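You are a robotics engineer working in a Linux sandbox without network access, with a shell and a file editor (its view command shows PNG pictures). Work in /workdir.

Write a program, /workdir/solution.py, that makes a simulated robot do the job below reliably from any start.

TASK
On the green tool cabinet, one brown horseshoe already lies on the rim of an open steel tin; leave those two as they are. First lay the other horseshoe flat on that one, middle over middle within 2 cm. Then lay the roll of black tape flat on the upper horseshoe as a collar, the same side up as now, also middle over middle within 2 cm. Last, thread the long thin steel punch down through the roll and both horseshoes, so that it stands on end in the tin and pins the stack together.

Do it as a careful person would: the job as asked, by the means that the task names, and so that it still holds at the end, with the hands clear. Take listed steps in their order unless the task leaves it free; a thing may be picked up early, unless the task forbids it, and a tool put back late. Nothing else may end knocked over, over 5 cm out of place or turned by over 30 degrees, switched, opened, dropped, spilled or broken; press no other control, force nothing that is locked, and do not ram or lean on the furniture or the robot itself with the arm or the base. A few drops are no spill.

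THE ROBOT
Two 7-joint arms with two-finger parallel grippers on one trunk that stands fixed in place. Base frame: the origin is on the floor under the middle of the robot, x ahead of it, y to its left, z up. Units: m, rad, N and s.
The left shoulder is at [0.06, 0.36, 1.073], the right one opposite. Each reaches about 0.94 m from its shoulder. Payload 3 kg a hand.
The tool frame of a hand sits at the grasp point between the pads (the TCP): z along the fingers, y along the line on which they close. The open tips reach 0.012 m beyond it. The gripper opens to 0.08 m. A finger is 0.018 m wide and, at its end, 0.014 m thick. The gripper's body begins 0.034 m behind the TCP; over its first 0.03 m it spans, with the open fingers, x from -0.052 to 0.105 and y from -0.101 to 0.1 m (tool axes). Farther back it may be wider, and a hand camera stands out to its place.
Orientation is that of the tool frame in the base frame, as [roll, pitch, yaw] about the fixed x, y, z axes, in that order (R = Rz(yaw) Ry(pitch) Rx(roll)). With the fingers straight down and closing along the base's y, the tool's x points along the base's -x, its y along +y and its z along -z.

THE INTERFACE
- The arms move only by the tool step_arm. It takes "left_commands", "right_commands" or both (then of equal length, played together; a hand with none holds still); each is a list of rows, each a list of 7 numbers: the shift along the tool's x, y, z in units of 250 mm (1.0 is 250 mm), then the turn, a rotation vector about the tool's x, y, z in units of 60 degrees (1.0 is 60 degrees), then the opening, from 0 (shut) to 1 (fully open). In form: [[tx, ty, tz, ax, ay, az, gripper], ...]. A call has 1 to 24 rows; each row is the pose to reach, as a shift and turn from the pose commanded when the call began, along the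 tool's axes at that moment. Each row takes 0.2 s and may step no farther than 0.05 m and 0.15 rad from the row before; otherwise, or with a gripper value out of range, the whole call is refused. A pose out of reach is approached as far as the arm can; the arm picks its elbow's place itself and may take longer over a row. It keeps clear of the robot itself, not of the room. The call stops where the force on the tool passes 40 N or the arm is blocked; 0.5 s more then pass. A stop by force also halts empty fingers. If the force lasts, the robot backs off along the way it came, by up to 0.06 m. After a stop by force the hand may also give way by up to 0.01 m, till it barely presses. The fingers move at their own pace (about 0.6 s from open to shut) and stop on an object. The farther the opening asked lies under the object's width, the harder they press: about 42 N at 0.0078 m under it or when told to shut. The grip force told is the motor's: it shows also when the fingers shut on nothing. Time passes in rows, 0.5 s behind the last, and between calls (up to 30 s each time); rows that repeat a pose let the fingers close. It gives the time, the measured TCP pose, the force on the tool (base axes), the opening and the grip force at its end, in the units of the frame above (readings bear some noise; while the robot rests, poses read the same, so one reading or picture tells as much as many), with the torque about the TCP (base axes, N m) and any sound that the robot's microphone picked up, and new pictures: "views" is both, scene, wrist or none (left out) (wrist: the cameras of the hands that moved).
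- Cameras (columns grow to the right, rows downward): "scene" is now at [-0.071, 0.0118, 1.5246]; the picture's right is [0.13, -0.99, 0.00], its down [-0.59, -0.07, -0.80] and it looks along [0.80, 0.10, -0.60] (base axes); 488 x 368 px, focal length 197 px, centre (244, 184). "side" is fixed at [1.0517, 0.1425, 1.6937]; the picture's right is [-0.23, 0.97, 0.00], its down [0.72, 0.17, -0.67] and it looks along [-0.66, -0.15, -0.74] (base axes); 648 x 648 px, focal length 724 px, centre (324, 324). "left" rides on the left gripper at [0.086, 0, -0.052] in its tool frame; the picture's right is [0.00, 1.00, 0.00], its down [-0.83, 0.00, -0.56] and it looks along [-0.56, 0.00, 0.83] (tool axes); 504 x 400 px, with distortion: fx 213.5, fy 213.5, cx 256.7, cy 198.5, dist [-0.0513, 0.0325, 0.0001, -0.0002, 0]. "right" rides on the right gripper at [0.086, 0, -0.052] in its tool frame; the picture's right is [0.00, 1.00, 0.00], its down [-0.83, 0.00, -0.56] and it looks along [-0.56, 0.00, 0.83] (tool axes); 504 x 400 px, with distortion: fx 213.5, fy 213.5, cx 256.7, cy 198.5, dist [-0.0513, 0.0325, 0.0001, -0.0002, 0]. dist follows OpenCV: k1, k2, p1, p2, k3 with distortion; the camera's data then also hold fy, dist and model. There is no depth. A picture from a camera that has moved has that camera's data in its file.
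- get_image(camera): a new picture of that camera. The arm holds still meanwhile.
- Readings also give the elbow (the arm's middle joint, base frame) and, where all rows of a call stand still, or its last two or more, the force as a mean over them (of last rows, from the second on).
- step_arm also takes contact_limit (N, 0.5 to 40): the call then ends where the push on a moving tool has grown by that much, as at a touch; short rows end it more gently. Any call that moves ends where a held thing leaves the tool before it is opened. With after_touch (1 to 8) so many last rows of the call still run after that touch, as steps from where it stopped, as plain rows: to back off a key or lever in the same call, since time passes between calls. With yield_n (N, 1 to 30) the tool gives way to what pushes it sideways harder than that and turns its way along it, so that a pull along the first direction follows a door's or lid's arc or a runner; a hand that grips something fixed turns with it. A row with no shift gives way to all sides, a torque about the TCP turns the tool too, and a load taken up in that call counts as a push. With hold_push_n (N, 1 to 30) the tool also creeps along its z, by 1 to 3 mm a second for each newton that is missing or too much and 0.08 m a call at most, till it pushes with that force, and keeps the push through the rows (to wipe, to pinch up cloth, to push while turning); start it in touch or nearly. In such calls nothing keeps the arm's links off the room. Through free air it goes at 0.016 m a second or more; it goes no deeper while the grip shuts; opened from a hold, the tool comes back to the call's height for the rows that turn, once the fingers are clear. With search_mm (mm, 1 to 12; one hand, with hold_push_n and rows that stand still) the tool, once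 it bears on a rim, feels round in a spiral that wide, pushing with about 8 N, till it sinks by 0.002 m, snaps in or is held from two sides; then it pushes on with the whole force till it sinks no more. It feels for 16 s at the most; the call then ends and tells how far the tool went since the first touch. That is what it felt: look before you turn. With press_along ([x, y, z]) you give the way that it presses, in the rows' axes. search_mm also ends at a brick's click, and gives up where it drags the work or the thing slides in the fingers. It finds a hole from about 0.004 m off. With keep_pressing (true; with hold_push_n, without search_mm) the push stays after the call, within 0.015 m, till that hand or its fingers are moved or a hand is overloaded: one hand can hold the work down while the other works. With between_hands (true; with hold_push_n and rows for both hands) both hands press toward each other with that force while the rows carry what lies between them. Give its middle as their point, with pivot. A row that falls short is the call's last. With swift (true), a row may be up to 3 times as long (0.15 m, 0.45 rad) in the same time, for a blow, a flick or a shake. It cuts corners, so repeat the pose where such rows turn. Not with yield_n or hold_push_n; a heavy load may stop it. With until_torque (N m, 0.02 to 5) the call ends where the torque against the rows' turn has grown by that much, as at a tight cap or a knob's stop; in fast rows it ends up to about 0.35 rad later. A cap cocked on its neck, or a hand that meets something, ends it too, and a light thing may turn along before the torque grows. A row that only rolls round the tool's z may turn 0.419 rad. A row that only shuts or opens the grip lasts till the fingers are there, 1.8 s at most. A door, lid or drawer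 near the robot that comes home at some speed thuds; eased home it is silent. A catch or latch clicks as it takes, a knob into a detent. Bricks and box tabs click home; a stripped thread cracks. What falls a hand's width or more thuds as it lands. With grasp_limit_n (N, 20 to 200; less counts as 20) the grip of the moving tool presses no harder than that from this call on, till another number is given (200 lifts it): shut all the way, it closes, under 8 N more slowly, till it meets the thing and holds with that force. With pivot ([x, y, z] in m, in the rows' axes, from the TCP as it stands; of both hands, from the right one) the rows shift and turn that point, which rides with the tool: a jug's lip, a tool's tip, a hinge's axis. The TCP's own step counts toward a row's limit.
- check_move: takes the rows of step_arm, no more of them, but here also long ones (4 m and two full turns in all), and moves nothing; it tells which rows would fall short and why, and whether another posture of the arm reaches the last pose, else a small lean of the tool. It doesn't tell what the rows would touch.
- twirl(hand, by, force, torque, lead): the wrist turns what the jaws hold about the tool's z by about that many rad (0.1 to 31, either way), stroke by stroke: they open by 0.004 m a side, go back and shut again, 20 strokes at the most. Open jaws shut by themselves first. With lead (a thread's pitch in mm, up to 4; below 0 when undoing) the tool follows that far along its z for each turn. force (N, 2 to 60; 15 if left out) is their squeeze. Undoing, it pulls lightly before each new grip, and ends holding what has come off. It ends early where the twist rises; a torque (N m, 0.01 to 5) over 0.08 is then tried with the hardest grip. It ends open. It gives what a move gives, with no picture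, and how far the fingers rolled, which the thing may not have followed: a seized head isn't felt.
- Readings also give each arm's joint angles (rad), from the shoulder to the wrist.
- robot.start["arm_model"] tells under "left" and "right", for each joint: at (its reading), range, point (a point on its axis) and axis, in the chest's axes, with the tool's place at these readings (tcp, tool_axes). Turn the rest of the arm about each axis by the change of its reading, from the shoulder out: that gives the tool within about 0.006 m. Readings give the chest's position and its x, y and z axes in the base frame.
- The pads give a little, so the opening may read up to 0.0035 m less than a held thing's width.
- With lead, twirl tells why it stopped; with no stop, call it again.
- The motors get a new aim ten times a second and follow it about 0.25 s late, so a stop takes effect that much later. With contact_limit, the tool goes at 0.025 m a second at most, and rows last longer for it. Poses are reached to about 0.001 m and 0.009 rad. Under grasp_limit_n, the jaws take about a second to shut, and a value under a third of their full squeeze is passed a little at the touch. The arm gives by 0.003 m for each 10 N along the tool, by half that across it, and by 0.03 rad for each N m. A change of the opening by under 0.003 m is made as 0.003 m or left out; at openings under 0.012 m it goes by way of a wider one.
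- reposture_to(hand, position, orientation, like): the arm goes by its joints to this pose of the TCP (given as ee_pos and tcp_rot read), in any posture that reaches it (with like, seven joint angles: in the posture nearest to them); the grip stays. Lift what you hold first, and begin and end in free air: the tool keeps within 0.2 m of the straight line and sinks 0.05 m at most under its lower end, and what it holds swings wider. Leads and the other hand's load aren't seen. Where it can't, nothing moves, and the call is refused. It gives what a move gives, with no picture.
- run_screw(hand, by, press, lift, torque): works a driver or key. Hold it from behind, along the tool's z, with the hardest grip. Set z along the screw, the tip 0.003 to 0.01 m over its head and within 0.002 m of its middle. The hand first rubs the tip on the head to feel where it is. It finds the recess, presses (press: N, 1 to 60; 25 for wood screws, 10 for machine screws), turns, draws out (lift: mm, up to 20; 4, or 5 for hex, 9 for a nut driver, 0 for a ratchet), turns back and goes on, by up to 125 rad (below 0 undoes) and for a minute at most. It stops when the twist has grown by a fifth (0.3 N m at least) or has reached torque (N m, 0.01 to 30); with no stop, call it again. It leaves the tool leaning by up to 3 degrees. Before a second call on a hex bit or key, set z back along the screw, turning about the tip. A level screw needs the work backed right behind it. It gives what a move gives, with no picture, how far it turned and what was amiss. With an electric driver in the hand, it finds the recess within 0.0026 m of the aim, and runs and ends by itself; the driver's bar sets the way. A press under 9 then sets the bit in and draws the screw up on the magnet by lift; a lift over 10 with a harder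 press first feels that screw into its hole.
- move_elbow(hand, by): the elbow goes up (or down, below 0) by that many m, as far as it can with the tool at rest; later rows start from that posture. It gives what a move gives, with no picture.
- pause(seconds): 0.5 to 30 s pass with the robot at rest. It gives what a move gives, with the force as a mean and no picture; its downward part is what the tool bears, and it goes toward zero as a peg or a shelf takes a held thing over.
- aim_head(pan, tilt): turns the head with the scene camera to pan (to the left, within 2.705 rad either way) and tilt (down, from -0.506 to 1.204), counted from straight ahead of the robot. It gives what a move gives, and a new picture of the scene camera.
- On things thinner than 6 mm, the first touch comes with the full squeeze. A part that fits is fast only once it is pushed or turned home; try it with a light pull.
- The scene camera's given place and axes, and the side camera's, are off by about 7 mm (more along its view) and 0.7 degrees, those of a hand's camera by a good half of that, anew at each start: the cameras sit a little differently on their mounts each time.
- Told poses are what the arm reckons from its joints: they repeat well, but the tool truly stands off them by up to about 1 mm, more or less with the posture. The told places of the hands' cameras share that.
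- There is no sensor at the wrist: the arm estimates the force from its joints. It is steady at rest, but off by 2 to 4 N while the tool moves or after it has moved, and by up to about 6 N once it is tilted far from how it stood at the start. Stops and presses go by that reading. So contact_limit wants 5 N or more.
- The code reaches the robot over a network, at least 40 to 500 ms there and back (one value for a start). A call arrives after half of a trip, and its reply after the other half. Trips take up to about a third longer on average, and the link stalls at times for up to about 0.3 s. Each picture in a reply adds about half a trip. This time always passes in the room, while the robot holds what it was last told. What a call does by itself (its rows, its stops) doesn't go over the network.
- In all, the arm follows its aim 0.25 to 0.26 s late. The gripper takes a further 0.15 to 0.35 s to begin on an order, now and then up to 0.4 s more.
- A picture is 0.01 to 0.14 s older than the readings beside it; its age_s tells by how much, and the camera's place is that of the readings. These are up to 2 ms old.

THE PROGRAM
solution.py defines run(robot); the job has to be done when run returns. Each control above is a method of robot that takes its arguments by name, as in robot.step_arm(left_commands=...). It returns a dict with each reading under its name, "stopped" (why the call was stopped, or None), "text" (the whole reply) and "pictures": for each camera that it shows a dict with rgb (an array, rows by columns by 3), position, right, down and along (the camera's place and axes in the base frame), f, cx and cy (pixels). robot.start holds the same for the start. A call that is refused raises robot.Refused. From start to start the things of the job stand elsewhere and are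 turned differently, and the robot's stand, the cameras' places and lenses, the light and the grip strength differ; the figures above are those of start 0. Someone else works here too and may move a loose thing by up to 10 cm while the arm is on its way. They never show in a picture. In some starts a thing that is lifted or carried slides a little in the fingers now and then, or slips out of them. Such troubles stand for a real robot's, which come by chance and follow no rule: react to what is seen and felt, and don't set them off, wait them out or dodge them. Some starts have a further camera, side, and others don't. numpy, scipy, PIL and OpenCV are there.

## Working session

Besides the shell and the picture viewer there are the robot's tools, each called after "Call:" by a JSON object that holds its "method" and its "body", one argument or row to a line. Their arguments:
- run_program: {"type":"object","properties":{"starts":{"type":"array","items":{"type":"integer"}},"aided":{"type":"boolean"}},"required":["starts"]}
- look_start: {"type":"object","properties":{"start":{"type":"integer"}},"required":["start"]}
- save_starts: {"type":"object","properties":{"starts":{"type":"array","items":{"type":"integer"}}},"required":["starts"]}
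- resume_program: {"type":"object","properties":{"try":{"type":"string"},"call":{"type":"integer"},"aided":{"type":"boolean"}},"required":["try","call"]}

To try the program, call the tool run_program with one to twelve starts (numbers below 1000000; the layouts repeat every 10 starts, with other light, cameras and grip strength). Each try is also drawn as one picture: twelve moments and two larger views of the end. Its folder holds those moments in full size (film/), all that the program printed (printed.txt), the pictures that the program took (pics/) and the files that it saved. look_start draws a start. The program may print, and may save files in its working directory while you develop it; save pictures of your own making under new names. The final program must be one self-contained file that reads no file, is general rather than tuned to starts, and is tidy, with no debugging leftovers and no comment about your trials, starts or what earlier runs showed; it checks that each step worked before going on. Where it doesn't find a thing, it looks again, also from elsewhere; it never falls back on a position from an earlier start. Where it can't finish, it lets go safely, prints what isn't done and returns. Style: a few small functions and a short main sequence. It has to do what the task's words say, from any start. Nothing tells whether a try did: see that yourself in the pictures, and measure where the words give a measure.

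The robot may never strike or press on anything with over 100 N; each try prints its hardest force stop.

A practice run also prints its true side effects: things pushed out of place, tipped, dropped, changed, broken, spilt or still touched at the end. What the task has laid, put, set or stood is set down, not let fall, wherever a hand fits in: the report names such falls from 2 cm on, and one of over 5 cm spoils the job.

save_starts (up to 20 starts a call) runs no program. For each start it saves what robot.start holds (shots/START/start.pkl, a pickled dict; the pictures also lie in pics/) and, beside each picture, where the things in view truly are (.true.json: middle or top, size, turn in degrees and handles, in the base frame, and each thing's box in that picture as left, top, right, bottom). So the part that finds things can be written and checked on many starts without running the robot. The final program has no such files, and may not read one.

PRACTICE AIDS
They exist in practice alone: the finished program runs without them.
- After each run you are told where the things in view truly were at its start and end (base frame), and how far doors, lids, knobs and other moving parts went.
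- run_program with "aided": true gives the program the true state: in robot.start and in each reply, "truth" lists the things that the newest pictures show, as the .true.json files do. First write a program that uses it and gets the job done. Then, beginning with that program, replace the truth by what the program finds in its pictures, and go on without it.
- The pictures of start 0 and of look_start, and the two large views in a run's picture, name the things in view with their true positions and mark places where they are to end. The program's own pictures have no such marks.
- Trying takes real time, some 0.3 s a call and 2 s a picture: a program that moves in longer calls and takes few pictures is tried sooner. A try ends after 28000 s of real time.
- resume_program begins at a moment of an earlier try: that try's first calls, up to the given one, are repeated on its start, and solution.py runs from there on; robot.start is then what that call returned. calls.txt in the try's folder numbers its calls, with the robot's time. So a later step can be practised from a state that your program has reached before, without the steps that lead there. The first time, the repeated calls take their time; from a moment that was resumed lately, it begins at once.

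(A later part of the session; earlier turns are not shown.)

Call:
{"method": "run_program", "body": {
  "starts": [0,1,2,3,4,5,6,7,8,9],
  "aided": true
}}

```text
start 0: the program ran to its end; ended at 180 s after 110 calls; force stops 0; side effects: none; picture: runs/004_start0/film.png
truly, at the start (base frame, m): horseshoe middle [0.516, -0.129, 0.964], turned 40.0 degrees; horseshoe middle [0.686, -0.004, 1.024], turned 22.0 degrees; duct tape middle [0.658, 0.248, 0.984], turned -96.0 degrees; hot punch middle [0.555, 0.08, 0.968], turned -90.0 degrees; offcut tin middle [0.689, -0.011, 0.99], turned 22.0 degrees; tape measure middle [0.819, -0.14, 0.993], turned -90.0 degrees
truly, at the end (base frame, m): horseshoe middle [0.686, -0.003, 1.032], turned 56.0 degrees; horseshoe middle [0.686, -0.003, 1.024], turned 23.0 degrees; duct tape middle [0.69, -0.011, 1.06], turned -94.0 degrees; hot punch middle [0.854, -0.107, 0.973], turned 90.0 degrees; offcut tin middle [0.688, -0.01, 0.99], turned 23.0 degrees
truly, parts that move: top tool cabinet drawer slides from 0 (shut) to 375 (open) mm: 0 at the start, 0 to 0 on the way, 0 at the end; second tool cabinet drawer slides from 0 (shut) to 375 (open) mm: 0 at the start, 0 to 0 on the way, 0 at the end; third tool cabinet drawer slides from 0 (shut) to 375 (open) mm: 0 at the start, 0 to 0 on the way, 0 at the end; fourth tool cabinet drawer slides from 0 (shut) to 375 (open) mm: 0 at the start, 0 to 0 on the way, 0 at the end
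punch 154.7 [0.538, -0.0924, 1.3158] [-3.138, 0.359, -2.627] F [-1.6, -0.8, -2.3] w 0.0799 q [0.136, -0.246, 0.319, 1.81, 0.099, 1.206, -0.072] 
l LOOK in punch 160.8 [0.7032, 0.0057, 1.2414] [-3.016, 0.96, 2.107] F [-0.4, 1.5, 0.7] w 0.0153 q [0.778, 0.237, -0.422, 1.613, 1.08, 0.833, -1.272] stopped in row 7 (left hand): the force on the tool changed by as much as was asked; the commanded pose now lies on the row's line, as far along as th
l insert 163.2 [0.7026, 0.0055, 1.2402] [-3.02, 0.958, 2.105] F [0.3, 2.5, -1.0] w 0.0153 q [0.777, 0.237, -0.417, 1.614, 1.08, 0.831, -1.274] stopped in row 3 (left hand): the force on the tool changed by as much as was asked; the commanded pose now lies on the row's line, as far along as th
        T hot punch [0.694, 0.014, 1.175] -38.0 18 inhand [0.0601 0.0003 0.0281]
l touch 165.1 [0.7025, 0.0059, 1.2402] [-3.017, 0.96, 2.105] F [-0.2, 1.3, 0.1] w 0.0153 q [0.775, 0.236, -0.415, 1.618, 1.082, 0.831, -1.276] stopped in row 5 (left hand): the force on the tool changed by as much as was asked; the commanded pose now lies on the row's line, as far along as th
l ease 169.3 [0.7025, 0.0059, 1.2402] [-3.018, 0.96, 2.106] F [-0.5, 1.8, 0.3] w 0.0615 q [0.775, 0.236, -0.415, 1.616, 1.082, 0.831, -1.276] 
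      EXTRA ['heard: thud, thud']
        T duct tape [0.69, -0.011, 1.06] -94.0 0 inhand 
        T hot punch [0.854, -0.107, 0.973] 90.0 93 inhand 
        T tape measure [0.826, -0.152, 0.993] -92.0 1 inhand 
l away 171.2 [0.6847, 0.0516, 1.2943] [-3.018, 0.96, 2.106] F [0.0, 1.6, 0.8] w 0.0615 q [0.75, 0.112, -0.44, 1.646, 0.983, 0.911, -1.213] 
r LOOK after punch 154.7 [0.538, -0.0924, 1.3158] [-3.138, 0.359, -2.627] F [-1.6, -0.8, -2.3] w 0.0799 q [0.136, -0.246, 0.319, 1.81, 0.099, 1.206, -0.072] 
l LOOK after punch 171.2 [0.6847, 0.0516, 1.2943] [-3.018, 0.96, 2.106] F [0.0, 1.6, 0.8] w 0.0615 q [0.75, 0.112, -0.44, 1.646, 0.983, 0.911, -1.213] 
l park 176.6 [0.471, 0.2715, 1.2703] [3.141, 0.0, 3.141] F [0.7, 0.3, 0.3] w 0.0799 q [0.499, -0.429, -0.218, 1.988, -0.091, 1.574, 0.298] 
r park 179.0 [0.4701, -0.2707, 1.2696] [3.138, 0.005, 3.135] F [-0.6, -0.5, 0.1] w 0.0799 q [-0.01, -0.429, 0.171, 1.995, 0.073, 1.564, 0.15] 
l LOOK survey 176.6 [0.471, 0.2715, 1.2703] [3.141, 0.0, 3.141] F [0.7, 0.3, 0.3] w 0.0799 q [0.499, -0.429, -0.218, 1.988, -0.091, 1.574, 0.298] 
r LOOK survey 179.0 [0.4701, -0.2707, 1.2696] [3.138, 0.005, 3.135] F [-0.6, -0.5, 0.1] w 0.0799 q [-0.01, -0.429, 0.171, 1.995, 0.073, 1.564, 0.15]

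start 1: the program crashed; ended at 31 s after 16 calls; force stops 0; side effects: none; picture: runs/004_start1/film.png
truly, at the start (base frame, m): horseshoe middle [0.644, -0.228, 0.964], turned -70.0 degrees; horseshoe middle [0.735, 0.019, 1.024], turned 114.0 degrees; duct tape middle [0.79, 0.171, 0.984], turned -71.0 degrees; hot punch middle [0.555, 0.03, 0.968], turned -90.0 degrees; offcut tin middle [0.742, 0.022, 0.99], turned 114.0 degrees; top tool cabinet drawer middle [0.581, 0.03, 0.872], slid to 0.0 (shut 0.0, open 0.375)
truly, at the end (base frame, m): horseshoe middle [0.644, -0.228, 0.964], turned -70.0 degrees; horseshoe middle [0.735, 0.019, 1.024], turned 114.0 degrees; duct tape middle [0.79, 0.171, 0.984], turned -71.0 degrees; hot punch middle [0.555, 0.03, 0.968], turned -90.0 degrees; offcut tin middle [0.742, 0.022, 0.99], turned 114.0 degrees; tape measure middle [0.819, -0.19, 0.993], turned -90.0 degrees; top tool cabinet drawer middle [0.581, 0.03, 0.872], slid to 0.0 (shut 0.0, open 0.375); second tool cabinet drawer middle [0.581, 0.03, 0.779], slid to 0.0 (shut 0.0, open 0.375)
truly, parts that move: top tool cabinet drawer slides from 0 (shut) to 375 (open) mm: 0 at the start, 0 to 0 on the way, 0 at the end; second tool cabinet drawer slides from 0 (shut) to 375 (open) mm: 0 at the start, 0 to 0 on the way, 0 at the end; third tool cabinet drawer slides from 0 (shut) to 375 (open) mm: 0 at the start, 0 to 0 on the way, 0 at the end
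0.374] 
l LOOK calib 5.7 [0.6766, 0.0125, 1.1239] [2.536, -0.169, 1.865] F [-2.8, -1.5, 0.9] w 0.08 q [0.501, 0.346, 0.157, 1.583, -0.728, 1.073, -0.374] 
view strain 0 1.1246147081894025
l calib 11.9 [0.71, 0.0783, 1.1247] [-2.55, -0.166, -2.796] F [0.4, 1.0, 1.4] w 0.08 q [0.113, 0.351, 0.213, 1.581, 0.571, 1.03, 0.445] 
l LOOK calib 11.9 [0.71, 0.0783, 1.1247] [-2.55, -0.166, -2.796] F [0.4, 1.0, 1.4] w 0.08 q [0.113, 0.351, 0.213, 1.581, 0.571, 1.03, 0.445] 
view strain 0 1.1479394797142681
l calib 15.9 [0.6918, 0.0271, 1.1477] [-3.14, 0.719, 3.028] F [0.4, -1.2, 0.3] w 0.08 q [0.473, 0.195, 0.026, 1.852, -0.574, 0.48, 0.813] 
l LOOK calib 15.9 [0.6918, 0.0271, 1.1477] [-3.14, 0.719, 3.028] F [0.4, -1.2, 0.3] w 0.08 q [0.473, 0.195, 0.026, 1.852, -0.574, 0.48, 0.813] 
l park 19.5 [0.47, 0.2687, 1.2714] [-3.133, -0.002, -3.138] F [-2.0, -0.3, -2.4] w 0.08 q [0.344, -0.417, -0.099, 1.984, -0.031, 1.573, 0.257] 
view strain 0.0547640145531477 1.2050389676625248
r calib 22.4 [0.6381, -0.0367, 1.2046] [3.14, 0.187, -2.634] F [0.1, 1.7, 0.7] w 0.08 q [0.253, 0.215, 0.293, 1.508, -0.068, 1.241, 0.042] 
r LOOK calib 22.4 [0.6381, -0.0367, 1.2046] [3.14, 0.187, -2.634] F [0.1, 1.7, 0.7] w 0.08 q [0.253, 0.215, 0.293, 1.508, -0.068, 1.241, 0.042] 
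view strain 0.028023293412085683 1.1246147081894025
r calib 27.0 [0.7114, -0.0344, 1.1256] [2.541, -0.166, 2.843] F [0.2, -0.4, -0.3] w 0.08 q [0.119, 0.419, 0.286, 1.494, 0.522, 1.03, 0.489] 
r LOOK calib 27.0 [0.7114, -0.0344, 1.1256] [2.541, -0.166, 2.843] F [0.2, -0.4, -0.3] w 0.08 q [0.119, 0.419, 0.286, 1.494, 0.522, 1.03, 0.489] 
view strain 0.028023293412084514 1.1246147081894025
Traceback (most recent call last):
  File "solution.py", line 228, in run
    a.move(t,step=.04,turn=.14,tag='calib'); a.look('calib')
    ~~~~~~^^^^^^^^^^^^^^^^^^^^^^^^^^^^^^^^^
  File "solution.py", line 55, in move
    s.reply=s.robot.step_arm(**{s.side+'_commands':s.rows(poses[i:i+20])},**kw)
            ~~~~~~~~~~~~~~~~^^^^^^^^^^^^^^^^^^^^^^^^^^^^^^^^^^^^^^^^^^^^^^^^^^^
Refused: row 1 steps farther than a row can; nothing moved

start 2: the program ran to its end; ended at 231 s after 138 calls; force stops 0; side effects: none; picture: runs/004_start2/film.png
truly, at the start (base frame, m): horseshoe middle [0.479, -0.176, 0.964], turned 43.0 degrees; horseshoe middle [0.634, -0.043, 1.024], turned -96.0 degrees; duct tape middle [0.642, 0.285, 0.984], turned -124.0 degrees; hot punch middle [0.505, 0.08, 0.968], turned -90.0 degrees; offcut tin middle [0.626, -0.042, 0.99], turned -96.0 degrees; tape measure middle [0.769, -0.14, 0.993], turned -90.0 degrees
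truly, at the end (base frame, m): horseshoe middle [0.634, -0.048, 1.032], turned -95.0 degrees; horseshoe middle [0.634, -0.044, 1.024], turned -95.0 degrees; duct tape middle [0.625, -0.081, 1.06], turned -136.0 degrees; hot punch middle [0.802, 0.25, 0.968], turned -152.0 degrees; offcut tin middle [0.626, -0.043, 0.99], turned -95.0 degrees; tape measure middle [0.769, -0.14, 0.993], turned -90.0 degrees; top tool cabinet drawer middle [0.531, 0.08, 0.872], slid to 0.0 (shut 0.0, open 0.375)
truly, parts that move: top tool cabinet drawer slides from 0 (shut) to 375 (open) mm: 0 at the start, 0 to 0 on the way, 0 at the end; second tool cabinet drawer slides from 0 (shut) to 375 (open) mm: 0 at the start, 0 to 0 on the way, 0 at the end; third tool cabinet drawer slides from 0 (shut) to 375 (open) mm: 0 at the start, 0 to 0 on the way, 0 at the end; fourth tool cabinet drawer slides from 0 (shut) to 375 (open) mm: 0 at the start, 0 to 0 on the way, 0 at the end
11, 0.035] 
l LOOK in punch 202.6 [0.6426, -0.0279, 1.2384] [-3.024, 0.955, 2.012] F [0.8, 1.8, 0.8] w 0.0151 q [0.56, 0.112, -0.07, 1.763, 1.005, 0.761, -1.279] stopped in row 9 (left hand): the force on the tool changed by as much as was asked; the commanded pose now lies on the row's line, as far along as th
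l insert 210.1 [0.6429, -0.0278, 1.1292] [-3.044, 0.958, 2.002] F [1.3, 3.4, 3.5] w 0.0151 q [0.543, 0.19, -0.024, 1.892, 1.223, 0.632, -1.559] 
        T horseshoe0 [0.634, -0.046, 1.032] -96.0 0 inhand [ 0.0721 -0.0091  0.0676]
        T duct tape [0.625, -0.075, 1.06] -135.0 0 inhand [ 0.0362 -0.0291  0.0719]
        T hot punch [0.63, -0.001, 1.071] -40.0 36 inhand [0.0647 0.0004 0.0092]
l touch 214.3 [0.6424, -0.0279, 1.1166] [-3.026, 0.955, 2.005] F [-0.4, 2.9, 1.3] w 0.0151 q [0.534, 0.206, -0.021, 1.895, 1.243, 0.642, -1.585] stopped in row 16 (left hand): the force on the tool changed by as much as was asked; the commanded pose now lies on the row's line, as far along as t
        T horseshoe0 [0.634, -0.048, 1.032] -95.0 0 inhand [ 0.0606 -0.0089  0.0623]
        T duct tape [0.625, -0.081, 1.06] -136.0 0 inhand [ 0.0226 -0.0303  0.07  ]
        T hot punch [0.628, 0.002, 1.061] -40.0 40 inhand [0.0646 0.0001 0.005 ]
l ease 218.6 [0.6427, -0.029, 1.1166] [-3.025, 0.96, 2.007] F [-0.2, 1.4, 2.5] w 0.0614 q [0.534, 0.208, -0.017, 1.894, 1.251, 0.642, -1.592] 
        T hot punch [0.802, 0.25, 0.968] -152.0 90 inhand 
l away 220.6 [0.6282, 0.0187, 1.1704] [-3.027, 0.962, 2.007] F [0.5, 0.5, 1.1] w 0.0614 q [0.492, 0.052, -0.052, 1.97, 1.157, 0.73, -1.517] 
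r LOOK after punch 195.5 [0.4774, -0.1256, 1.3146] [-3.14, 0.361, -2.627] F [0.0, -2.5, 0.4] w 0.0796 q [0.621, -0.443, -0.082, 2.011, -0.049, 1.211, 0.035] 
l LOOK after punch 220.6 [0.6282, 0.0187, 1.1704] [-3.027, 0.962, 2.007] F [0.5, 0.5, 1.1] w 0.0614 q [0.492, 0.052, -0.052, 1.97, 1.157, 0.73, -1.517] 
l park 226.6 [0.4688, 0.2696, 1.2701] [3.138, 0.003, -3.138] F [1.7, -1.8, 0.7] w 0.0799 q [0.077, -0.424, 0.108, 1.993, 0.04, 1.567, 0.178] 
r park 229.2 [0.4702, -0.271, 1.2703] [3.138, 0.005, -3.139] F [-0.6, -1.1, -0.8] w 0.0796 q [0.429, -0.428, -0.166, 1.993, -0.066, 1.564, 0.276] 
l LOOK survey 226.6 [0.4688, 0.2696, 1.2701] [3.138, 0.003, -3.138] F [1.7, -1.8, 0.7] w 0.0799 q [0.077, -0.424, 0.108, 1.993, 0.04, 1.567, 0.178] 
r LOOK survey 229.2 [0.4702, -0.271, 1.2703] [3.138, 0.005, -3.139] F [-0.6, -1.1, -0.8] w 0.0796 q [0.429, -0.428, -0.166, 1.993, -0.066, 1.564, 0.276]

start 3: the program ran to its end; ended at 166 s after 108 calls; force stops 0; side effects: none; picture: runs/004_start3/film.png
truly, at the start (base frame, m): horseshoe middle [0.709, -0.172, 0.964], turned -15.0 degrees; horseshoe middle [0.734, 0.015, 1.024], turned 70.0 degrees; duct tape middle [0.812, 0.204, 0.984], turned 168.0 degrees; hot punch middle [0.555, 0.03, 0.968], turned -90.0 degrees; offcut tin middle [0.741, 0.013, 0.99], turned 70.0 degrees; tape measure middle [0.819, -0.19, 0.993], turned -90.0 degrees
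truly, at the end (base frame, m): horseshoe middle [0.73, 0.016, 1.032], turned 83.0 degrees; horseshoe middle [0.734, 0.015, 1.024], turned 70.0 degrees; duct tape middle [0.753, 0.002, 1.06], turned 146.0 degrees; hot punch middle [0.75, 0.001, 1.043], turned 37.0 degrees; offcut tin middle [0.741, 0.013, 0.99], turned 70.0 degrees
truly, parts that move: top tool cabinet drawer slides from 0 (shut) to 375 (open) mm: 0 at the start, 0 to 0 on the way, 0 at the end; second tool cabinet drawer slides from 0 (shut) to 375 (open) mm: 0 at the start, 0 to 0 on the way, 0 at the end; third tool cabinet drawer slides from 0 (shut) to 375 (open) mm: 0 at the start, 0 to 0 on the way, 0 at the end; fourth tool cabinet drawer slides from 0 (shut) to 375 (open) mm: 0 at the start, 0 to 0 on the way, 0 at the end
 -0.7] w 0.0797 q [0.164, -0.054, 0.323, 1.614, 0.026, 1.216, -0.016] 
l insert 144.7 [0.7531, 0.029, 1.1732] [-3.004, 0.944, 2.171] F [-0.4, 0.4, -1.1] w 0.0154 q [0.471, 0.37, -0.129, 1.557, 1.082, 0.756, -1.332] 
        T hot punch [0.748, 0.027, 1.107] -36.0 9 inhand [ 0.0543 -0.0001  0.0382]
r LOOK in punch 137.0 [0.591, -0.0696, 1.3155] [3.138, 0.361, -2.642] F [-0.1, -1.3, -0.7] w 0.0797 q [0.164, -0.054, 0.323, 1.614, 0.026, 1.216, -0.016] 
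l LOOK in punch 144.7 [0.7531, 0.029, 1.1732] [-3.004, 0.944, 2.171] F [-0.4, 0.4, -1.1] w 0.0154 q [0.471, 0.37, -0.129, 1.557, 1.082, 0.756, -1.332] 
l insert 148.0 [0.7525, 0.0284, 1.1284] [-3.011, 0.949, 2.154] F [0.4, -0.1, -2.6] w 0.0154 q [0.45, 0.401, -0.096, 1.604, 1.159, 0.712, -1.443] 
        T hot punch [0.748, 0.027, 1.062] -36.0 9 inhand [0.0547 0.0004 0.0379]
l touch 150.4 [0.753, 0.0287, 1.1244] [-3.013, 0.949, 2.154] F [0.4, 0.4, 0.6] w 0.0154 q [0.449, 0.407, -0.094, 1.606, 1.164, 0.709, -1.452] stopped in row 8 (left hand): the force on the tool changed by as much as was asked; the commanded pose now lies on the row's line, as far along as th
        T hot punch [0.749, 0.027, 1.058] -36.0 9 inhand [0.0544 0.0006 0.0383]
l ease 156.3 [0.7529, 0.0286, 1.1243] [-3.013, 0.948, 2.154] F [0.2, 0.5, 0.5] w 0.0614 q [0.449, 0.407, -0.094, 1.606, 1.164, 0.709, -1.452] 
        T duct tape [0.753, 0.002, 1.06] 146.0 0 inhand 
        T hot punch [0.75, 0.001, 1.043] 37.0 35 inhand 
l away 158.0 [0.7328, 0.0733, 1.1788] [-3.011, 0.948, 2.155] F [0.9, 2.1, -1.2] w 0.0614 q [0.414, 0.258, -0.124, 1.691, 1.098, 0.789, -1.407] 
r LOOK after punch 137.0 [0.591, -0.0696, 1.3155] [3.138, 0.361, -2.642] F [-0.1, -1.3, -0.7] w 0.0797 q [0.164, -0.054, 0.323, 1.614, 0.026, 1.216, -0.016] 
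l LOOK after punch 158.0 [0.7328, 0.0733, 1.1788] [-3.011, 0.948, 2.155] F [0.9, 2.1, -1.2] w 0.0614 q [0.414, 0.258, -0.124, 1.691, 1.098, 0.789, -1.407] 
l park 163.2 [0.469, 0.2703, 1.27] [-3.137, 0.004, -3.141] F [-1.5, 0.3, -1.5] w 0.08 q [0.265, -0.422, -0.04, 1.995, -0.012, 1.564, 0.23] 
r park 165.5 [0.4692, -0.2707, 1.2697] [3.135, 0.003, -3.14] F [2.9, 0.0, -0.9] w 0.0797 q [0.024, -0.429, 0.141, 1.997, 0.066, 1.566, 0.154] 
l LOOK survey 163.2 [0.469, 0.2703, 1.27] [-3.137, 0.004, -3.141] F [-1.5, 0.3, -1.5] w 0.08 q [0.265, -0.422, -0.04, 1.995, -0.012, 1.564, 0.23] 
r LOOK survey 165.5 [0.4692, -0.2707, 1.2697] [3.135, 0.003, -3.14] F [2.9, 0.0, -0.9] w 0.0797 q [0.024, -0.429, 0.141, 1.997, 0.066, 1.566, 0.154]

start 4: the program ran to its end; ended at 194 s after 110 calls; force stops 0; side effects: none; picture: runs/004_start4/film.png
truly, at the start (base frame, m): horseshoe middle [0.467, -0.159, 0.964], turned 106.0 degrees; horseshoe middle [0.687, 0.044, 1.024], turned -86.0 degrees; duct tape middle [0.479, 0.335, 0.984], turned 49.0 degrees; hot punch middle [0.505, 0.08, 0.968], turned -90.0 degrees; offcut tin middle [0.679, 0.044, 0.99], turned -86.0 degrees; tape measure middle [0.769, -0.14, 0.993], turned -90.0 degrees
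truly, at the end (base frame, m): horseshoe middle [0.689, 0.034, 1.032], turned -142.0 degrees; horseshoe middle [0.687, 0.043, 1.024], turned -86.0 degrees; duct tape middle [0.681, 0.003, 1.06], turned -71.0 degrees; hot punch middle [0.795, 0.325, 0.968], turned 32.0 degrees; offcut tin middle [0.679, 0.043, 0.99], turned -86.0 degrees; tape measure middle [0.769, -0.14, 0.993], turned -90.0 degrees; top tool cabinet drawer middle [0.531, 0.08, 0.872], slid to 0.0 (shut 0.0, open 0.375)
truly, parts that move: top tool cabinet drawer slides from 0 (shut) to 375 (open) mm: 0 at the start, 0 to 0 on the way, 0 at the end; second tool cabinet drawer slides from 0 (shut) to 375 (open) mm: 0 at the start, 0 to 0 on the way, 0 at the end; third tool cabinet drawer slides from 0 (shut) to 375 (open) mm: 0 at the start, 0 to 0 on the way, 0 at the end; fourth tool cabinet drawer slides from 0 (shut) to 375 (open) mm: 0 at the start, 0 to 0 on the way, 0 at the end
1.84, 1.148, 0.723, -1.442] 
        T duct tape [0.68, 0.027, 1.06] -68.0 0 inhand [ 0.0801 -0.0191  0.0859]
        T hot punch [0.679, 0.078, 1.111] -35.0 29 inhand [0.0637 0.0001 0.0183]
r LOOK in punch 159.4 [0.5367, -0.0492, 1.3164] [-3.136, 0.361, -2.566] F [-1.8, 1.4, -1.5] w 0.08 q [0.098, -0.183, 0.428, 1.74, 0.091, 1.21, -0.059] 
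l LOOK in punch 168.3 [0.693, 0.0606, 1.1734] [-3.021, 0.95, 2.152] F [0.1, -0.4, -3.8] w 0.0152 q [0.585, 0.159, -0.244, 1.84, 1.148, 0.723, -1.442] 
l insert 172.2 [0.6932, 0.0603, 1.1295] [-3.04, 0.953, 2.143] F [0.0, 1.6, -0.2] w 0.0152 q [0.574, 0.197, -0.222, 1.883, 1.248, 0.672, -1.562] 
        T duct tape [0.681, 0.01, 1.06] -69.0 0 inhand [ 0.036  -0.0303  0.0728]
        T hot punch [0.677, 0.083, 1.071] -33.0 34 inhand [ 0.0638 -0.0002  0.0113]
l touch 176.9 [0.6934, 0.061, 1.1121] [-3.023, 0.951, 2.157] F [-1.3, 0.1, -3.6] w 0.0152 q [0.564, 0.218, -0.213, 1.892, 1.285, 0.672, -1.6] stopped in row 19 (left hand): the force on the tool changed by as much as was asked; the commanded pose now lies on the row's line, as far along as t
        T duct tape [0.681, 0.003, 1.06] -71.0 0 inhand [ 0.0183 -0.0345  0.0686]
        T hot punch [0.675, 0.088, 1.058] -32.0 40 inhand [0.063  0.0002 0.0048]
l ease 181.6 [0.6937, 0.0597, 1.1126] [-3.018, 0.962, 2.159] F [1.0, -1.6, -2.3] w 0.0612 q [0.562, 0.22, -0.209, 1.89, 1.3, 0.674, -1.611] 
        T hot punch [0.795, 0.325, 0.968] 32.0 90 inhand 
l away 184.3 [0.6723, 0.1032, 1.1668] [-3.018, 0.962, 2.159] F [1.3, -1.9, -2.7] w 0.0612 q [0.532, 0.063, -0.241, 1.969, 1.176, 0.738, -1.525] 
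r LOOK after punch 159.4 [0.5367, -0.0492, 1.3164] [-3.136, 0.361, -2.566] F [-1.8, 1.4, -1.5] w 0.08 q [0.098, -0.183, 0.428, 1.74, 0.091, 1.21, -0.059] 
l LOOK after punch 184.3 [0.6723, 0.1032, 1.1668] [-3.018, 0.962, 2.159] F [1.3, -1.9, -2.7] w 0.0612 q [0.532, 0.063, -0.241, 1.969, 1.176, 0.738, -1.525] 
l park 189.9 [0.4698, 0.2694, 1.2713] [3.136, 0.002, -3.14] F [-0.2, -1.4, -1.3] w 0.08 q [0.185, -0.417, 0.026, 1.988, 0.005, 1.571, 0.211] 
r park 192.5 [0.4698, -0.2704, 1.2696] [3.135, 0.005, 3.138] F [-1.8, -0.1, 0.3] w 0.08 q [-0.063, -0.435, 0.209, 1.997, 0.094, 1.566, 0.131] 
l LOOK survey 189.9 [0.4698, 0.2694, 1.2713] [3.136, 0.002, -3.14] F [-0.2, -1.4, -1.3] w 0.08 q [0.185, -0.417, 0.026, 1.988, 0.005, 1.571, 0.211] 
r LOOK survey 192.5 [0.4698, -0.2704, 1.2696] [3.135, 0.005, 3.138] F [-1.8, -0.1, 0.3] w 0.08 q [-0.063, -0.435, 0.209, 1.997, 0.094, 1.566, 0.131]

start 5: the program crashed; ended at 9 s after 6 calls; force stops 0; side effects: none; picture: runs/004_start5/film.png
truly, at the start (base frame, m): horseshoe middle [0.705, -0.229, 0.964], turned -8.0 degrees; horseshoe middle [0.744, -0.012, 1.024], turned 172.0 degrees; duct tape middle [0.78, 0.151, 0.984], turned 28.0 degrees; hot punch middle [0.555, -0.02, 0.968], turned -90.0 degrees; offcut tin middle [0.745, -0.004, 0.99], turned 172.0 degrees
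truly, at the end (base frame, m): horseshoe middle [0.705, -0.229, 0.964], turned -8.0 degrees; horseshoe middle [0.744, -0.012, 1.024], turned 172.0 degrees; duct tape middle [0.78, 0.151, 0.984], turned 28.0 degrees; hot punch middle [0.555, -0.02, 0.968], turned -90.0 degrees; offcut tin middle [0.745, -0.004, 0.99], turned 172.0 degrees; top tool cabinet drawer middle [0.581, -0.02, 0.872], slid to 0.0 (shut 0.0, open 0.375); tape measure middle [0.819, -0.24, 0.993], turned -90.0 degrees; second tool cabinet drawer middle [0.581, -0.02, 0.779], slid to 0.0 (shut 0.0, open 0.375)
truly, parts that move: top tool cabinet drawer slides from 0 (shut) to 375 (open) mm: 0 at the start, 0 to 0 on the way, 0 at the end; second tool cabinet drawer slides from 0 (shut) to 375 (open) mm: 0 at the start, 0 to 0 on the way, 0 at the end; third tool cabinet drawer slides from 0 (shut) to 375 (open) mm: 0 at the start, 0 to 0 on the way, 0 at the end
view strain 0.016442969709116653 1.2050389676625248
l calib 2.2 [0.6406, 0.0499, 1.2051] [-3.142, 0.187, 2.651] F [0.4, -0.1, 0.2] w 0.08 q [0.284, 0.195, 0.232, 1.529, -0.051, 1.234, 0.03] 
        T horseshoe0 [0.705, -0.229, 0.964] -8.0 0 inhand 
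        T horseshoe1 [0.744, -0.012, 1.024] 172.0 0 inhand 
        T duct tape [0.78, 0.151, 0.984] 28.0 0 inhand 
        T hot punch [0.555, -0.02, 0.968] -90.0 90 inhand 
        T offcut tin [0.745, -0.004, 0.99] 172.0 0 inhand 
        T tape measure [0.819, -0.24, 0.993] -90.0 1 inhand 
l LOOK calib 2.2 [0.6406, 0.0499, 1.2051] [-3.142, 0.187, 2.651] F [0.4, -0.1, 0.2] w 0.08 q [0.284, 0.195, 0.232, 1.529, -0.051, 1.234, 0.03] 
view strain 0 1.1246147081894025
l calib 5.5 [0.6802, -0.0118, 1.1249] [2.541, -0.166, 1.841] F [-1.2, 0.2, 0.6] w 0.08 q [0.476, 0.401, 0.225, 1.503, -0.749, 1.108, -0.377] 
l LOOK calib 5.5 [0.6802, -0.0118, 1.1249] [2.541, -0.166, 1.841] F [-1.2, 0.2, 0.6] w 0.08 q [0.476, 0.401, 0.225, 1.503, -0.749, 1.108, -0.377] 
view strain 0 1.1246147081894025
Traceback (most recent call last):
  File "solution.py", line 228, in run
    a.move(t,step=.04,turn=.14,tag='calib'); a.look('calib')
    ~~~~~~^^^^^^^^^^^^^^^^^^^^^^^^^^^^^^^^^
  File "solution.py", line 55, in move
    s.reply=s.robot.step_arm(**{s.side+'_commands':s.rows(poses[i:i+20])},**kw)
            ~~~~~~~~~~~~~~~~^^^^^^^^^^^^^^^^^^^^^^^^^^^^^^^^^^^^^^^^^^^^^^^^^^^
Refused: row 1 steps farther than a row can; nothing moved

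start 6: the program crashed; ended at 27 s after 16 calls; force stops 0; side effects: none; picture: runs/004_start6/film.png
truly, at the start (base frame, m): horseshoe middle [0.621, -0.152, 0.964], turned 123.0 degrees; horseshoe middle [0.7, 0.151, 1.024], turned -80.0 degrees; duct tape middle [0.476, 0.326, 0.984], turned -32.0 degrees; hot punch middle [0.505, 0.08, 0.968], turned -90.0 degrees; offcut tin middle [0.693, 0.15, 0.99], turned -80.0 degrees; tape measure middle [0.769, -0.14, 0.993], turned -90.0 degrees
truly, at the end (base frame, m): horseshoe middle [0.621, -0.152, 0.964], turned 123.0 degrees; horseshoe middle [0.7, 0.151, 1.024], turned -80.0 degrees; duct tape middle [0.476, 0.326, 0.984], turned -32.0 degrees; hot punch middle [0.505, 0.08, 0.968], turned -90.0 degrees; offcut tin middle [0.693, 0.15, 0.99], turned -80.0 degrees; top tool cabinet drawer middle [0.531, 0.08, 0.872], slid to 0.0 (shut 0.0, open 0.375); tape measure middle [0.769, -0.14, 0.993], turned -90.0 degrees; second tool cabinet drawer middle [0.531, 0.08, 0.779], slid to 0.0 (shut 0.0, open 0.375)
truly, parts that move: top tool cabinet drawer slides from 0 (shut) to 375 (open) mm: 0 at the start, 0 to 0 on the way, 0 at the end; second tool cabinet drawer slides from 0 (shut) to 375 (open) mm: 0 at the start, 0 to 0 on the way, 0 at the end
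.2 [0.6313, 0.1331, 1.125] [2.538, -0.164, 2.009] F [-0.4, 1.0, -0.4] w 0.0799 q [0.284, 0.056, 0.229, 1.965, -0.717, 0.991, -0.307] 
view strain 0 1.1246147081894025
l calib 12.5 [0.6533, 0.2017, 1.1243] [-2.545, -0.167, -2.653] F [2.1, 1.0, 0.4] w 0.0799 q [0.019, 0.056, 0.113, 1.963, 0.691, 0.99, 0.319] 
l LOOK calib 12.5 [0.6533, 0.2017, 1.1243] [-2.545, -0.167, -2.653] F [2.1, 1.0, 0.4] w 0.0799 q [0.019, 0.056, 0.113, 1.963, 0.691, 0.99, 0.319] 
view strain 0 1.1479394797142681
l calib 16.4 [0.6455, 0.1484, 1.1478] [-3.131, 0.712, -3.103] F [-0.6, 0.3, -0.9] w 0.0799 q [0.086, -0.073, 0.262, 2.185, -0.583, 0.415, 0.852] 
l LOOK calib 16.4 [0.6455, 0.1484, 1.1478] [-3.131, 0.712, -3.103] F [-0.6, 0.3, -0.9] w 0.0799 q [0.086, -0.073, 0.262, 2.185, -0.583, 0.415, 0.852] 
l park 19.3 [0.4689, 0.2698, 1.2715] [3.136, 0.009, -3.141] F [0.4, 0.1, 0.9] w 0.0799 q [0.175, -0.422, 0.035, 1.993, 0.007, 1.566, 0.206] 
view strain 0.3528364742434243 1.2050389676625248
r calib 21.4 [0.6013, 0.0764, 1.2059] [3.138, 0.187, -2.461] F [1.3, 1.3, 1.0] w 0.0799 q [0.457, 0.344, 0.279, 1.326, -0.098, 1.299, 0.049] 
r LOOK calib 21.4 [0.6013, 0.0764, 1.2059] [3.138, 0.187, -2.461] F [1.3, 1.3, 1.0] w 0.0799 q [0.457, 0.344, 0.279, 1.326, -0.098, 1.299, 0.049] 
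view strain 0.34853505591136164 1.1246147081894025
r calib 24.9 [0.6747, 0.0874, 1.124] [2.545, -0.167, 3.004] F [-1.8, 2.3, 1.4] w 0.0799 q [0.302, 0.543, 0.295, 1.316, 0.463, 1.07, 0.546] 
r LOOK calib 24.9 [0.6747, 0.0874, 1.124] [2.545, -0.167, 3.004] F [-1.8, 2.3, 1.4] w 0.0799 q [0.302, 0.543, 0.295, 1.316, 0.463, 1.07, 0.546] 
view strain 0.34853505591136164 1.1246147081894025
Traceback (most recent call last):
  File "solution.py", line 228, in run
    a.move(t,step=.04,turn=.14,tag='calib'); a.look('calib')
    ~~~~~~^^^^^^^^^^^^^^^^^^^^^^^^^^^^^^^^^
  File "solution.py", line 55, in move
    s.reply=s.robot.step_arm(**{s.side+'_commands':s.rows(poses[i:i+20])},**kw)
            ~~~~~~~~~~~~~~~~^^^^^^^^^^^^^^^^^^^^^^^^^^^^^^^^^^^^^^^^^^^^^^^^^^^
Refused: row 1 steps farther than a row can; nothing moved

start 7: the program crashed; ended at 27 s after 16 calls; force stops 0; side effects: none; picture: runs/004_start7/film.png
truly, at the start (base frame, m): horseshoe middle [0.62, -0.192, 0.964], turned 103.0 degrees; horseshoe middle [0.733, 0.092, 1.024], turned 141.0 degrees; duct tape middle [0.62, 0.345, 0.984], turned 77.0 degrees; hot punch middle [0.555, 0.08, 0.968], turned -90.0 degrees; offcut tin middle [0.738, 0.098, 0.99], turned 141.0 degrees; tape measure middle [0.819, -0.14, 0.993], turned -90.0 degrees
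truly, at the end (base frame, m): horseshoe middle [0.62, -0.192, 0.964], turned 103.0 degrees; horseshoe middle [0.733, 0.092, 1.024], turned 141.0 degrees; duct tape middle [0.62, 0.345, 0.984], turned 77.0 degrees; hot punch middle [0.555, 0.08, 0.968], turned -90.0 degrees; offcut tin middle [0.738, 0.098, 0.99], turned 141.0 degrees; tape measure middle [0.819, -0.14, 0.993], turned -90.0 degrees; top tool cabinet drawer middle [0.581, 0.08, 0.872], slid to 0.0 (shut 0.0, open 0.375); second tool cabinet drawer middle [0.581, 0.08, 0.779], slid to 0.0 (shut 0.0, open 0.375)
truly, parts that move: top tool cabinet drawer slides from 0 (shut) to 375 (open) mm: 0 at the start, 0 to 0 on the way, 0 at the end; second tool cabinet drawer slides from 0 (shut) to 375 (open) mm: 0 at the start, 0 to 0 on the way, 0 at the end; third tool cabinet drawer slides from 0 (shut) to 375 (open) mm: 0 at the start, 0 to 0 on the way, 0 at the end
 0.0824, 1.1249] [2.539, -0.169, 1.955] F [-0.4, -0.2, -0.6] w 0.0801 q [0.356, 0.237, 0.213, 1.731, -0.737, 1.045, -0.342] 
view strain 0 1.1246147081894025
l calib 12.0 [0.7001, 0.1503, 1.1244] [-2.547, -0.167, -2.7] F [0.3, -0.8, -0.9] w 0.0801 q [0.028, 0.236, 0.185, 1.738, 0.627, 1.004, 0.396] 
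l LOOK calib 12.0 [0.7001, 0.1503, 1.1244] [-2.547, -0.167, -2.7] F [0.3, -0.8, -0.9] w 0.0801 q [0.028, 0.236, 0.185, 1.738, 0.627, 1.004, 0.396] 
view strain 0 1.1479394797142681
l calib 16.4 [0.6884, 0.0994, 1.1484] [-3.135, 0.712, 3.122] F [-0.5, 0.0, -1.0] w 0.0801 q [0.302, 0.098, 0.103, 1.979, -0.593, 0.457, 0.834] 
l LOOK calib 16.4 [0.6884, 0.0994, 1.1484] [-3.135, 0.712, 3.122] F [-0.5, 0.0, -1.0] w 0.0801 q [0.302, 0.098, 0.103, 1.979, -0.593, 0.457, 0.834] 
l park 19.5 [0.4689, 0.2695, 1.2698] [-3.14, 0.002, -3.136] F [-0.5, -0.5, -0.1] w 0.0801 q [0.262, -0.421, -0.033, 1.993, -0.012, 1.566, 0.236] 
view strain 0.3862878399193999 1.2050389676625248
r calib 21.7 [0.6386, 0.0307, 1.2055] [-3.138, 0.187, -2.552] F [-1.9, -0.5, 0.3] w 0.0801 q [0.368, 0.356, 0.291, 1.309, -0.115, 1.306, 0.063] 
r LOOK calib 21.7 [0.6386, 0.0307, 1.2055] [-3.138, 0.187, -2.552] F [-1.9, -0.5, 0.3] w 0.0801 q [0.368, 0.356, 0.291, 1.309, -0.115, 1.306, 0.063] 
view strain 0.3843606147537607 1.1246147081894025
r calib 25.1 [0.7129, 0.0378, 1.1247] [2.541, -0.166, 2.927] F [-1.8, 0.7, 1.2] w 0.0801 q [0.209, 0.56, 0.314, 1.293, 0.449, 1.075, 0.552] 
r LOOK calib 25.1 [0.7129, 0.0378, 1.1247] [2.541, -0.166, 2.927] F [-1.8, 0.7, 1.2] w 0.0801 q [0.209, 0.56, 0.314, 1.293, 0.449, 1.075, 0.552] 
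view strain 0.3843606147537584 1.1246147081894025
Traceback (most recent call last):
  File "solution.py", line 228, in run
    a.move(t,step=.04,turn=.14,tag='calib'); a.look('calib')
    ~~~~~~^^^^^^^^^^^^^^^^^^^^^^^^^^^^^^^^^
  File "solution.py", line 55, in move
    s.reply=s.robot.step_arm(**{s.side+'_commands':s.rows(poses[i:i+20])},**kw)
            ~~~~~~~~~~~~~~~~^^^^^^^^^^^^^^^^^^^^^^^^^^^^^^^^^^^^^^^^^^^^^^^^^^^
Refused: row 1 steps farther than a row can; nothing moved

start 8: the program ran to its end; ended at 145 s after 109 calls; force stops 0; side effects: none; picture: runs/004_start8/film.png
truly, at the start (base frame, m): horseshoe middle [0.645, -0.127, 0.964], turned 161.0 degrees; horseshoe middle [0.679, 0.018, 1.024], turned 149.0 degrees; duct tape middle [0.697, 0.218, 0.984], turned 17.0 degrees; hot punch middle [0.505, 0.03, 0.968], turned -90.0 degrees; offcut tin middle [0.683, 0.025, 0.99], turned 149.0 degrees; tape measure middle [0.769, -0.19, 0.993], turned -90.0 degrees
truly, at the end (base frame, m): horseshoe middle [0.677, 0.018, 1.032], turned 139.0 degrees; horseshoe middle [0.679, 0.018, 1.024], turned 149.0 degrees; duct tape middle [0.678, 0.025, 1.06], turned 15.0 degrees; hot punch middle [0.816, -0.073, 0.968], turned -161.0 degrees; offcut tin middle [0.683, 0.025, 0.99], turned 149.0 degrees; tape measure middle [0.769, -0.19, 0.993], turned -90.0 degrees
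truly, parts that move: top tool cabinet drawer slides from 0 (shut) to 375 (open) mm: 0 at the start, 0 to 0 on the way, 0 at the end; second tool cabinet drawer slides from 0 (shut) to 375 (open) mm: 0 at the start, 0 to 0 on the way, 0 at the end; third tool cabinet drawer slides from 0 (shut) to 375 (open) mm: 0 at the start, 0 to 0 on the way, 0 at the end; fourth tool cabinet drawer slides from 0 (shut) to 375 (open) mm: 0 at the start, 0 to 0 on the way, 0 at the end
-0.007, 1.213] -29.0 36 inhand [ 0.0156 -0.001   0.0742]
r LOOK over punch 118.0 [0.5365, -0.0662, 1.3165] [3.142, 0.365, -2.588] F [-1.5, -1.0, -3.1] w 0.08 q [0.253, -0.204, 0.262, 1.775, 0.07, 1.201, -0.045] 
l insert 124.4 [0.6952, 0.0396, 1.1734] [-3.023, 0.944, 2.138] F [0.7, 0.9, -0.8] w 0.0156 q [0.586, 0.19, -0.216, 1.799, 1.134, 0.712, -1.415] 
        T hot punch [0.715, -0.008, 1.117] -29.0 35 inhand [ 0.0159 -0.      0.0747]
r LOOK in punch 118.0 [0.5365, -0.0662, 1.3165] [3.142, 0.365, -2.588] F [-1.5, -1.0, -3.1] w 0.08 q [0.253, -0.204, 0.262, 1.775, 0.07, 1.201, -0.045] 
l LOOK in punch 124.4 [0.6952, 0.0396, 1.1734] [-3.023, 0.944, 2.138] F [0.7, 0.9, -0.8] w 0.0156 q [0.586, 0.19, -0.216, 1.799, 1.134, 0.712, -1.415] 
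l insert 127.0 [0.6958, 0.0399, 1.1297] [-3.023, 0.955, 2.138] F [2.2, 0.8, 1.5] w 0.0157 q [0.634, 0.234, -0.265, 1.84, 1.257, 0.688, -1.545] 
        T hot punch [0.724, -0.022, 1.09] -20.0 53 inhand [-0.0065 -0.0002  0.0785]
l touch 132.3 [0.6953, 0.0399, 1.1093] [-3.033, 0.951, 2.126] F [3.2, 0.8, 2.3] w 0.0157 q [0.627, 0.255, -0.253, 1.854, 1.295, 0.675, -1.597] 
        T hot punch [0.729, -0.03, 1.086] -6.0 67 inhand [-0.0259  0.0001  0.0768]
l ease 136.9 [0.6954, 0.0396, 1.1088] [-3.033, 0.951, 2.126] F [1.5, 0.5, 1.0] w 0.0607 q [0.627, 0.255, -0.251, 1.854, 1.297, 0.675, -1.599] 
        T duct tape [0.678, 0.025, 1.06] 15.0 0 inhand 
        T hot punch [0.816, -0.073, 0.968] -161.0 90 inhand 
l away 138.5 [0.676, 0.0832, 1.1624] [-3.028, 0.937, 2.129] F [1.5, -0.1, 1.0] w 0.0607 q [0.604, 0.101, -0.288, 1.929, 1.154, 0.74, -1.497] 
r LOOK after punch 118.0 [0.5365, -0.0662, 1.3165] [3.142, 0.365, -2.588] F [-1.5, -1.0, -3.1] w 0.08 q [0.253, -0.204, 0.262, 1.775, 0.07, 1.201, -0.045] 
l LOOK after punch 138.5 [0.676, 0.0832, 1.1624] [-3.028, 0.937, 2.129] F [1.5, -0.1, 1.0] w 0.0607 q [0.604, 0.101, -0.288, 1.929, 1.154, 0.74, -1.497] 
l park 142.8 [0.4703, 0.2715, 1.2712] [-3.14, 0.004, 3.14] F [1.4, -0.7, -0.8] w 0.0797 q [0.276, -0.419, -0.047, 1.988, -0.019, 1.569, 0.23] 
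r park 145.0 [0.4698, -0.2696, 1.2695] [3.14, -0.002, 3.136] F [-0.5, -1.6, -1.0] w 0.08 q [0.082, -0.421, 0.103, 1.991, 0.044, 1.571, 0.182] 
l LOOK survey 142.8 [0.4703, 0.2715, 1.2712] [-3.14, 0.004, 3.14] F [1.4, -0.7, -0.8] w 0.0797 q [0.276, -0.419, -0.047, 1.988, -0.019, 1.569, 0.23] 
r LOOK survey 145.0 [0.4698, -0.2696, 1.2695] [3.14, -0.002, 3.136] F [-0.5, -1.6, -1.0] w 0.08 q [0.082, -0.421, 0.103, 1.991, 0.044, 1.571, 0.182]

start 9: the program crashed; ended at 28 s after 16 calls; force stops 0; side effects: none; picture: runs/004_start9/film.png
truly, at the start (base frame, m): horseshoe middle [0.538, -0.154, 0.964], turned -46.0 degrees; horseshoe middle [0.668, 0.08, 1.024], turned -90.0 degrees; duct tape middle [0.759, 0.347, 0.984], turned 123.0 degrees; hot punch middle [0.505, 0.08, 0.968], turned -90.0 degrees; offcut tin middle [0.66, 0.08, 0.99], turned -90.0 degrees
truly, at the end (base frame, m): horseshoe middle [0.538, -0.154, 0.964], turned -46.0 degrees; horseshoe middle [0.668, 0.08, 1.024], turned -90.0 degrees; duct tape middle [0.759, 0.347, 0.984], turned 123.0 degrees; hot punch middle [0.505, 0.08, 0.968], turned -90.0 degrees; offcut tin middle [0.66, 0.08, 0.99], turned -90.0 degrees; top tool cabinet drawer middle [0.531, 0.08, 0.872], slid to 0.0 (shut 0.0, open 0.375); tape measure middle [0.769, -0.14, 0.993], turned -90.0 degrees; second tool cabinet drawer middle [0.531, 0.08, 0.779], slid to 0.0 (shut 0.0, open 0.375); third tool cabinet drawer middle [0.531, 0.08, 0.685], slid to 0.0 (shut 0.0, open 0.375)
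truly, parts that move: top tool cabinet drawer slides from 0 (shut) to 375 (open) mm: 0 at the start, 0 to 0 on the way, 0 at the end; second tool cabinet drawer slides from 0 (shut) to 375 (open) mm: 0 at the start, 0 to 0 on the way, 0 at the end; third tool cabinet drawer slides from 0 (shut) to 375 (open) mm: 0 at the start, 0 to 0 on the way, 0 at the end
318, 0.049, 0.316, 1.972, -0.719, 1.002, -0.3] 
l LOOK calib 5.2 [0.5977, 0.0699, 1.1248] [2.541, -0.166, 1.899] F [0.7, 0.1, 1.7] w 0.0801 q [0.318, 0.049, 0.316, 1.972, -0.719, 1.002, -0.3] 
view strain 0 1.1246147081894025
l calib 11.2 [0.6279, 0.1358, 1.1245] [-2.545, -0.169, -2.766] F [0.7, 0.9, 0.3] w 0.0801 q [0.052, 0.047, 0.194, 1.976, 0.689, 0.99, 0.321] 
l LOOK calib 11.2 [0.6279, 0.1358, 1.1245] [-2.545, -0.169, -2.766] F [0.7, 0.9, 0.3] w 0.0801 q [0.052, 0.047, 0.194, 1.976, 0.689, 0.99, 0.321] 
view strain 0 1.1479394797142681
l calib 14.9 [0.6135, 0.0838, 1.1478] [-3.134, 0.714, 3.061] F [1.5, 0.6, -0.1] w 0.0801 q [0.101, -0.089, 0.36, 2.201, -0.565, 0.407, 0.84] 
l LOOK calib 14.9 [0.6135, 0.0838, 1.1478] [-3.134, 0.714, 3.061] F [1.5, 0.6, -0.1] w 0.0801 q [0.101, -0.089, 0.36, 2.201, -0.565, 0.407, 0.84] 
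l park 17.9 [0.4695, 0.2697, 1.2712] [-3.141, 0.001, 3.141] F [1.5, 0.3, 1.1] w 0.0801 q [0.154, -0.419, 0.049, 1.988, 0.019, 1.571, 0.199] 
view strain 0 1.2050389676625248
r calib 19.7 [0.5665, 0.0102, 1.2045] [-3.138, 0.18, -2.506] F [-2.7, 2.3, 0.4] w 0.0801 q [0.403, 0.096, 0.241, 1.658, -0.03, 1.211, 0.014] 
r LOOK calib 19.7 [0.5665, 0.0102, 1.2045] [-3.138, 0.18, -2.506] F [-2.7, 2.3, 0.4] w 0.0801 q [0.403, 0.096, 0.241, 1.658, -0.03, 1.211, 0.014] 
view strain 0 1.1246147081894025
r calib 23.3 [0.6398, 0.019, 1.1257] [2.533, -0.162, 2.962] F [-2.9, 3.1, -0.2] w 0.0801 q [0.274, 0.291, 0.213, 1.667, 0.613, 0.998, 0.41] 
r LOOK calib 23.3 [0.6398, 0.019, 1.1257] [2.533, -0.162, 2.962] F [-2.9, 3.1, -0.2] w 0.0801 q [0.274, 0.291, 0.213, 1.667, 0.613, 0.998, 0.41] 
view strain 0 1.1246147081894025
Traceback (most recent call last):
  File "solution.py", line 228, in run
    a.move(t,step=.04,turn=.14,tag='calib'); a.look('calib')
    ~~~~~~^^^^^^^^^^^^^^^^^^^^^^^^^^^^^^^^^
  File "solution.py", line 55, in move
    s.reply=s.robot.step_arm(**{s.side+'_commands':s.rows(poses[i:i+20])},**kw)
            ~~~~~~~~~~~~~~~~^^^^^^^^^^^^^^^^^^^^^^^^^^^^^^^^^^^^^^^^^^^^^^^^^^^
Refused: row 1 steps farther than a row can; nothing moved
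```

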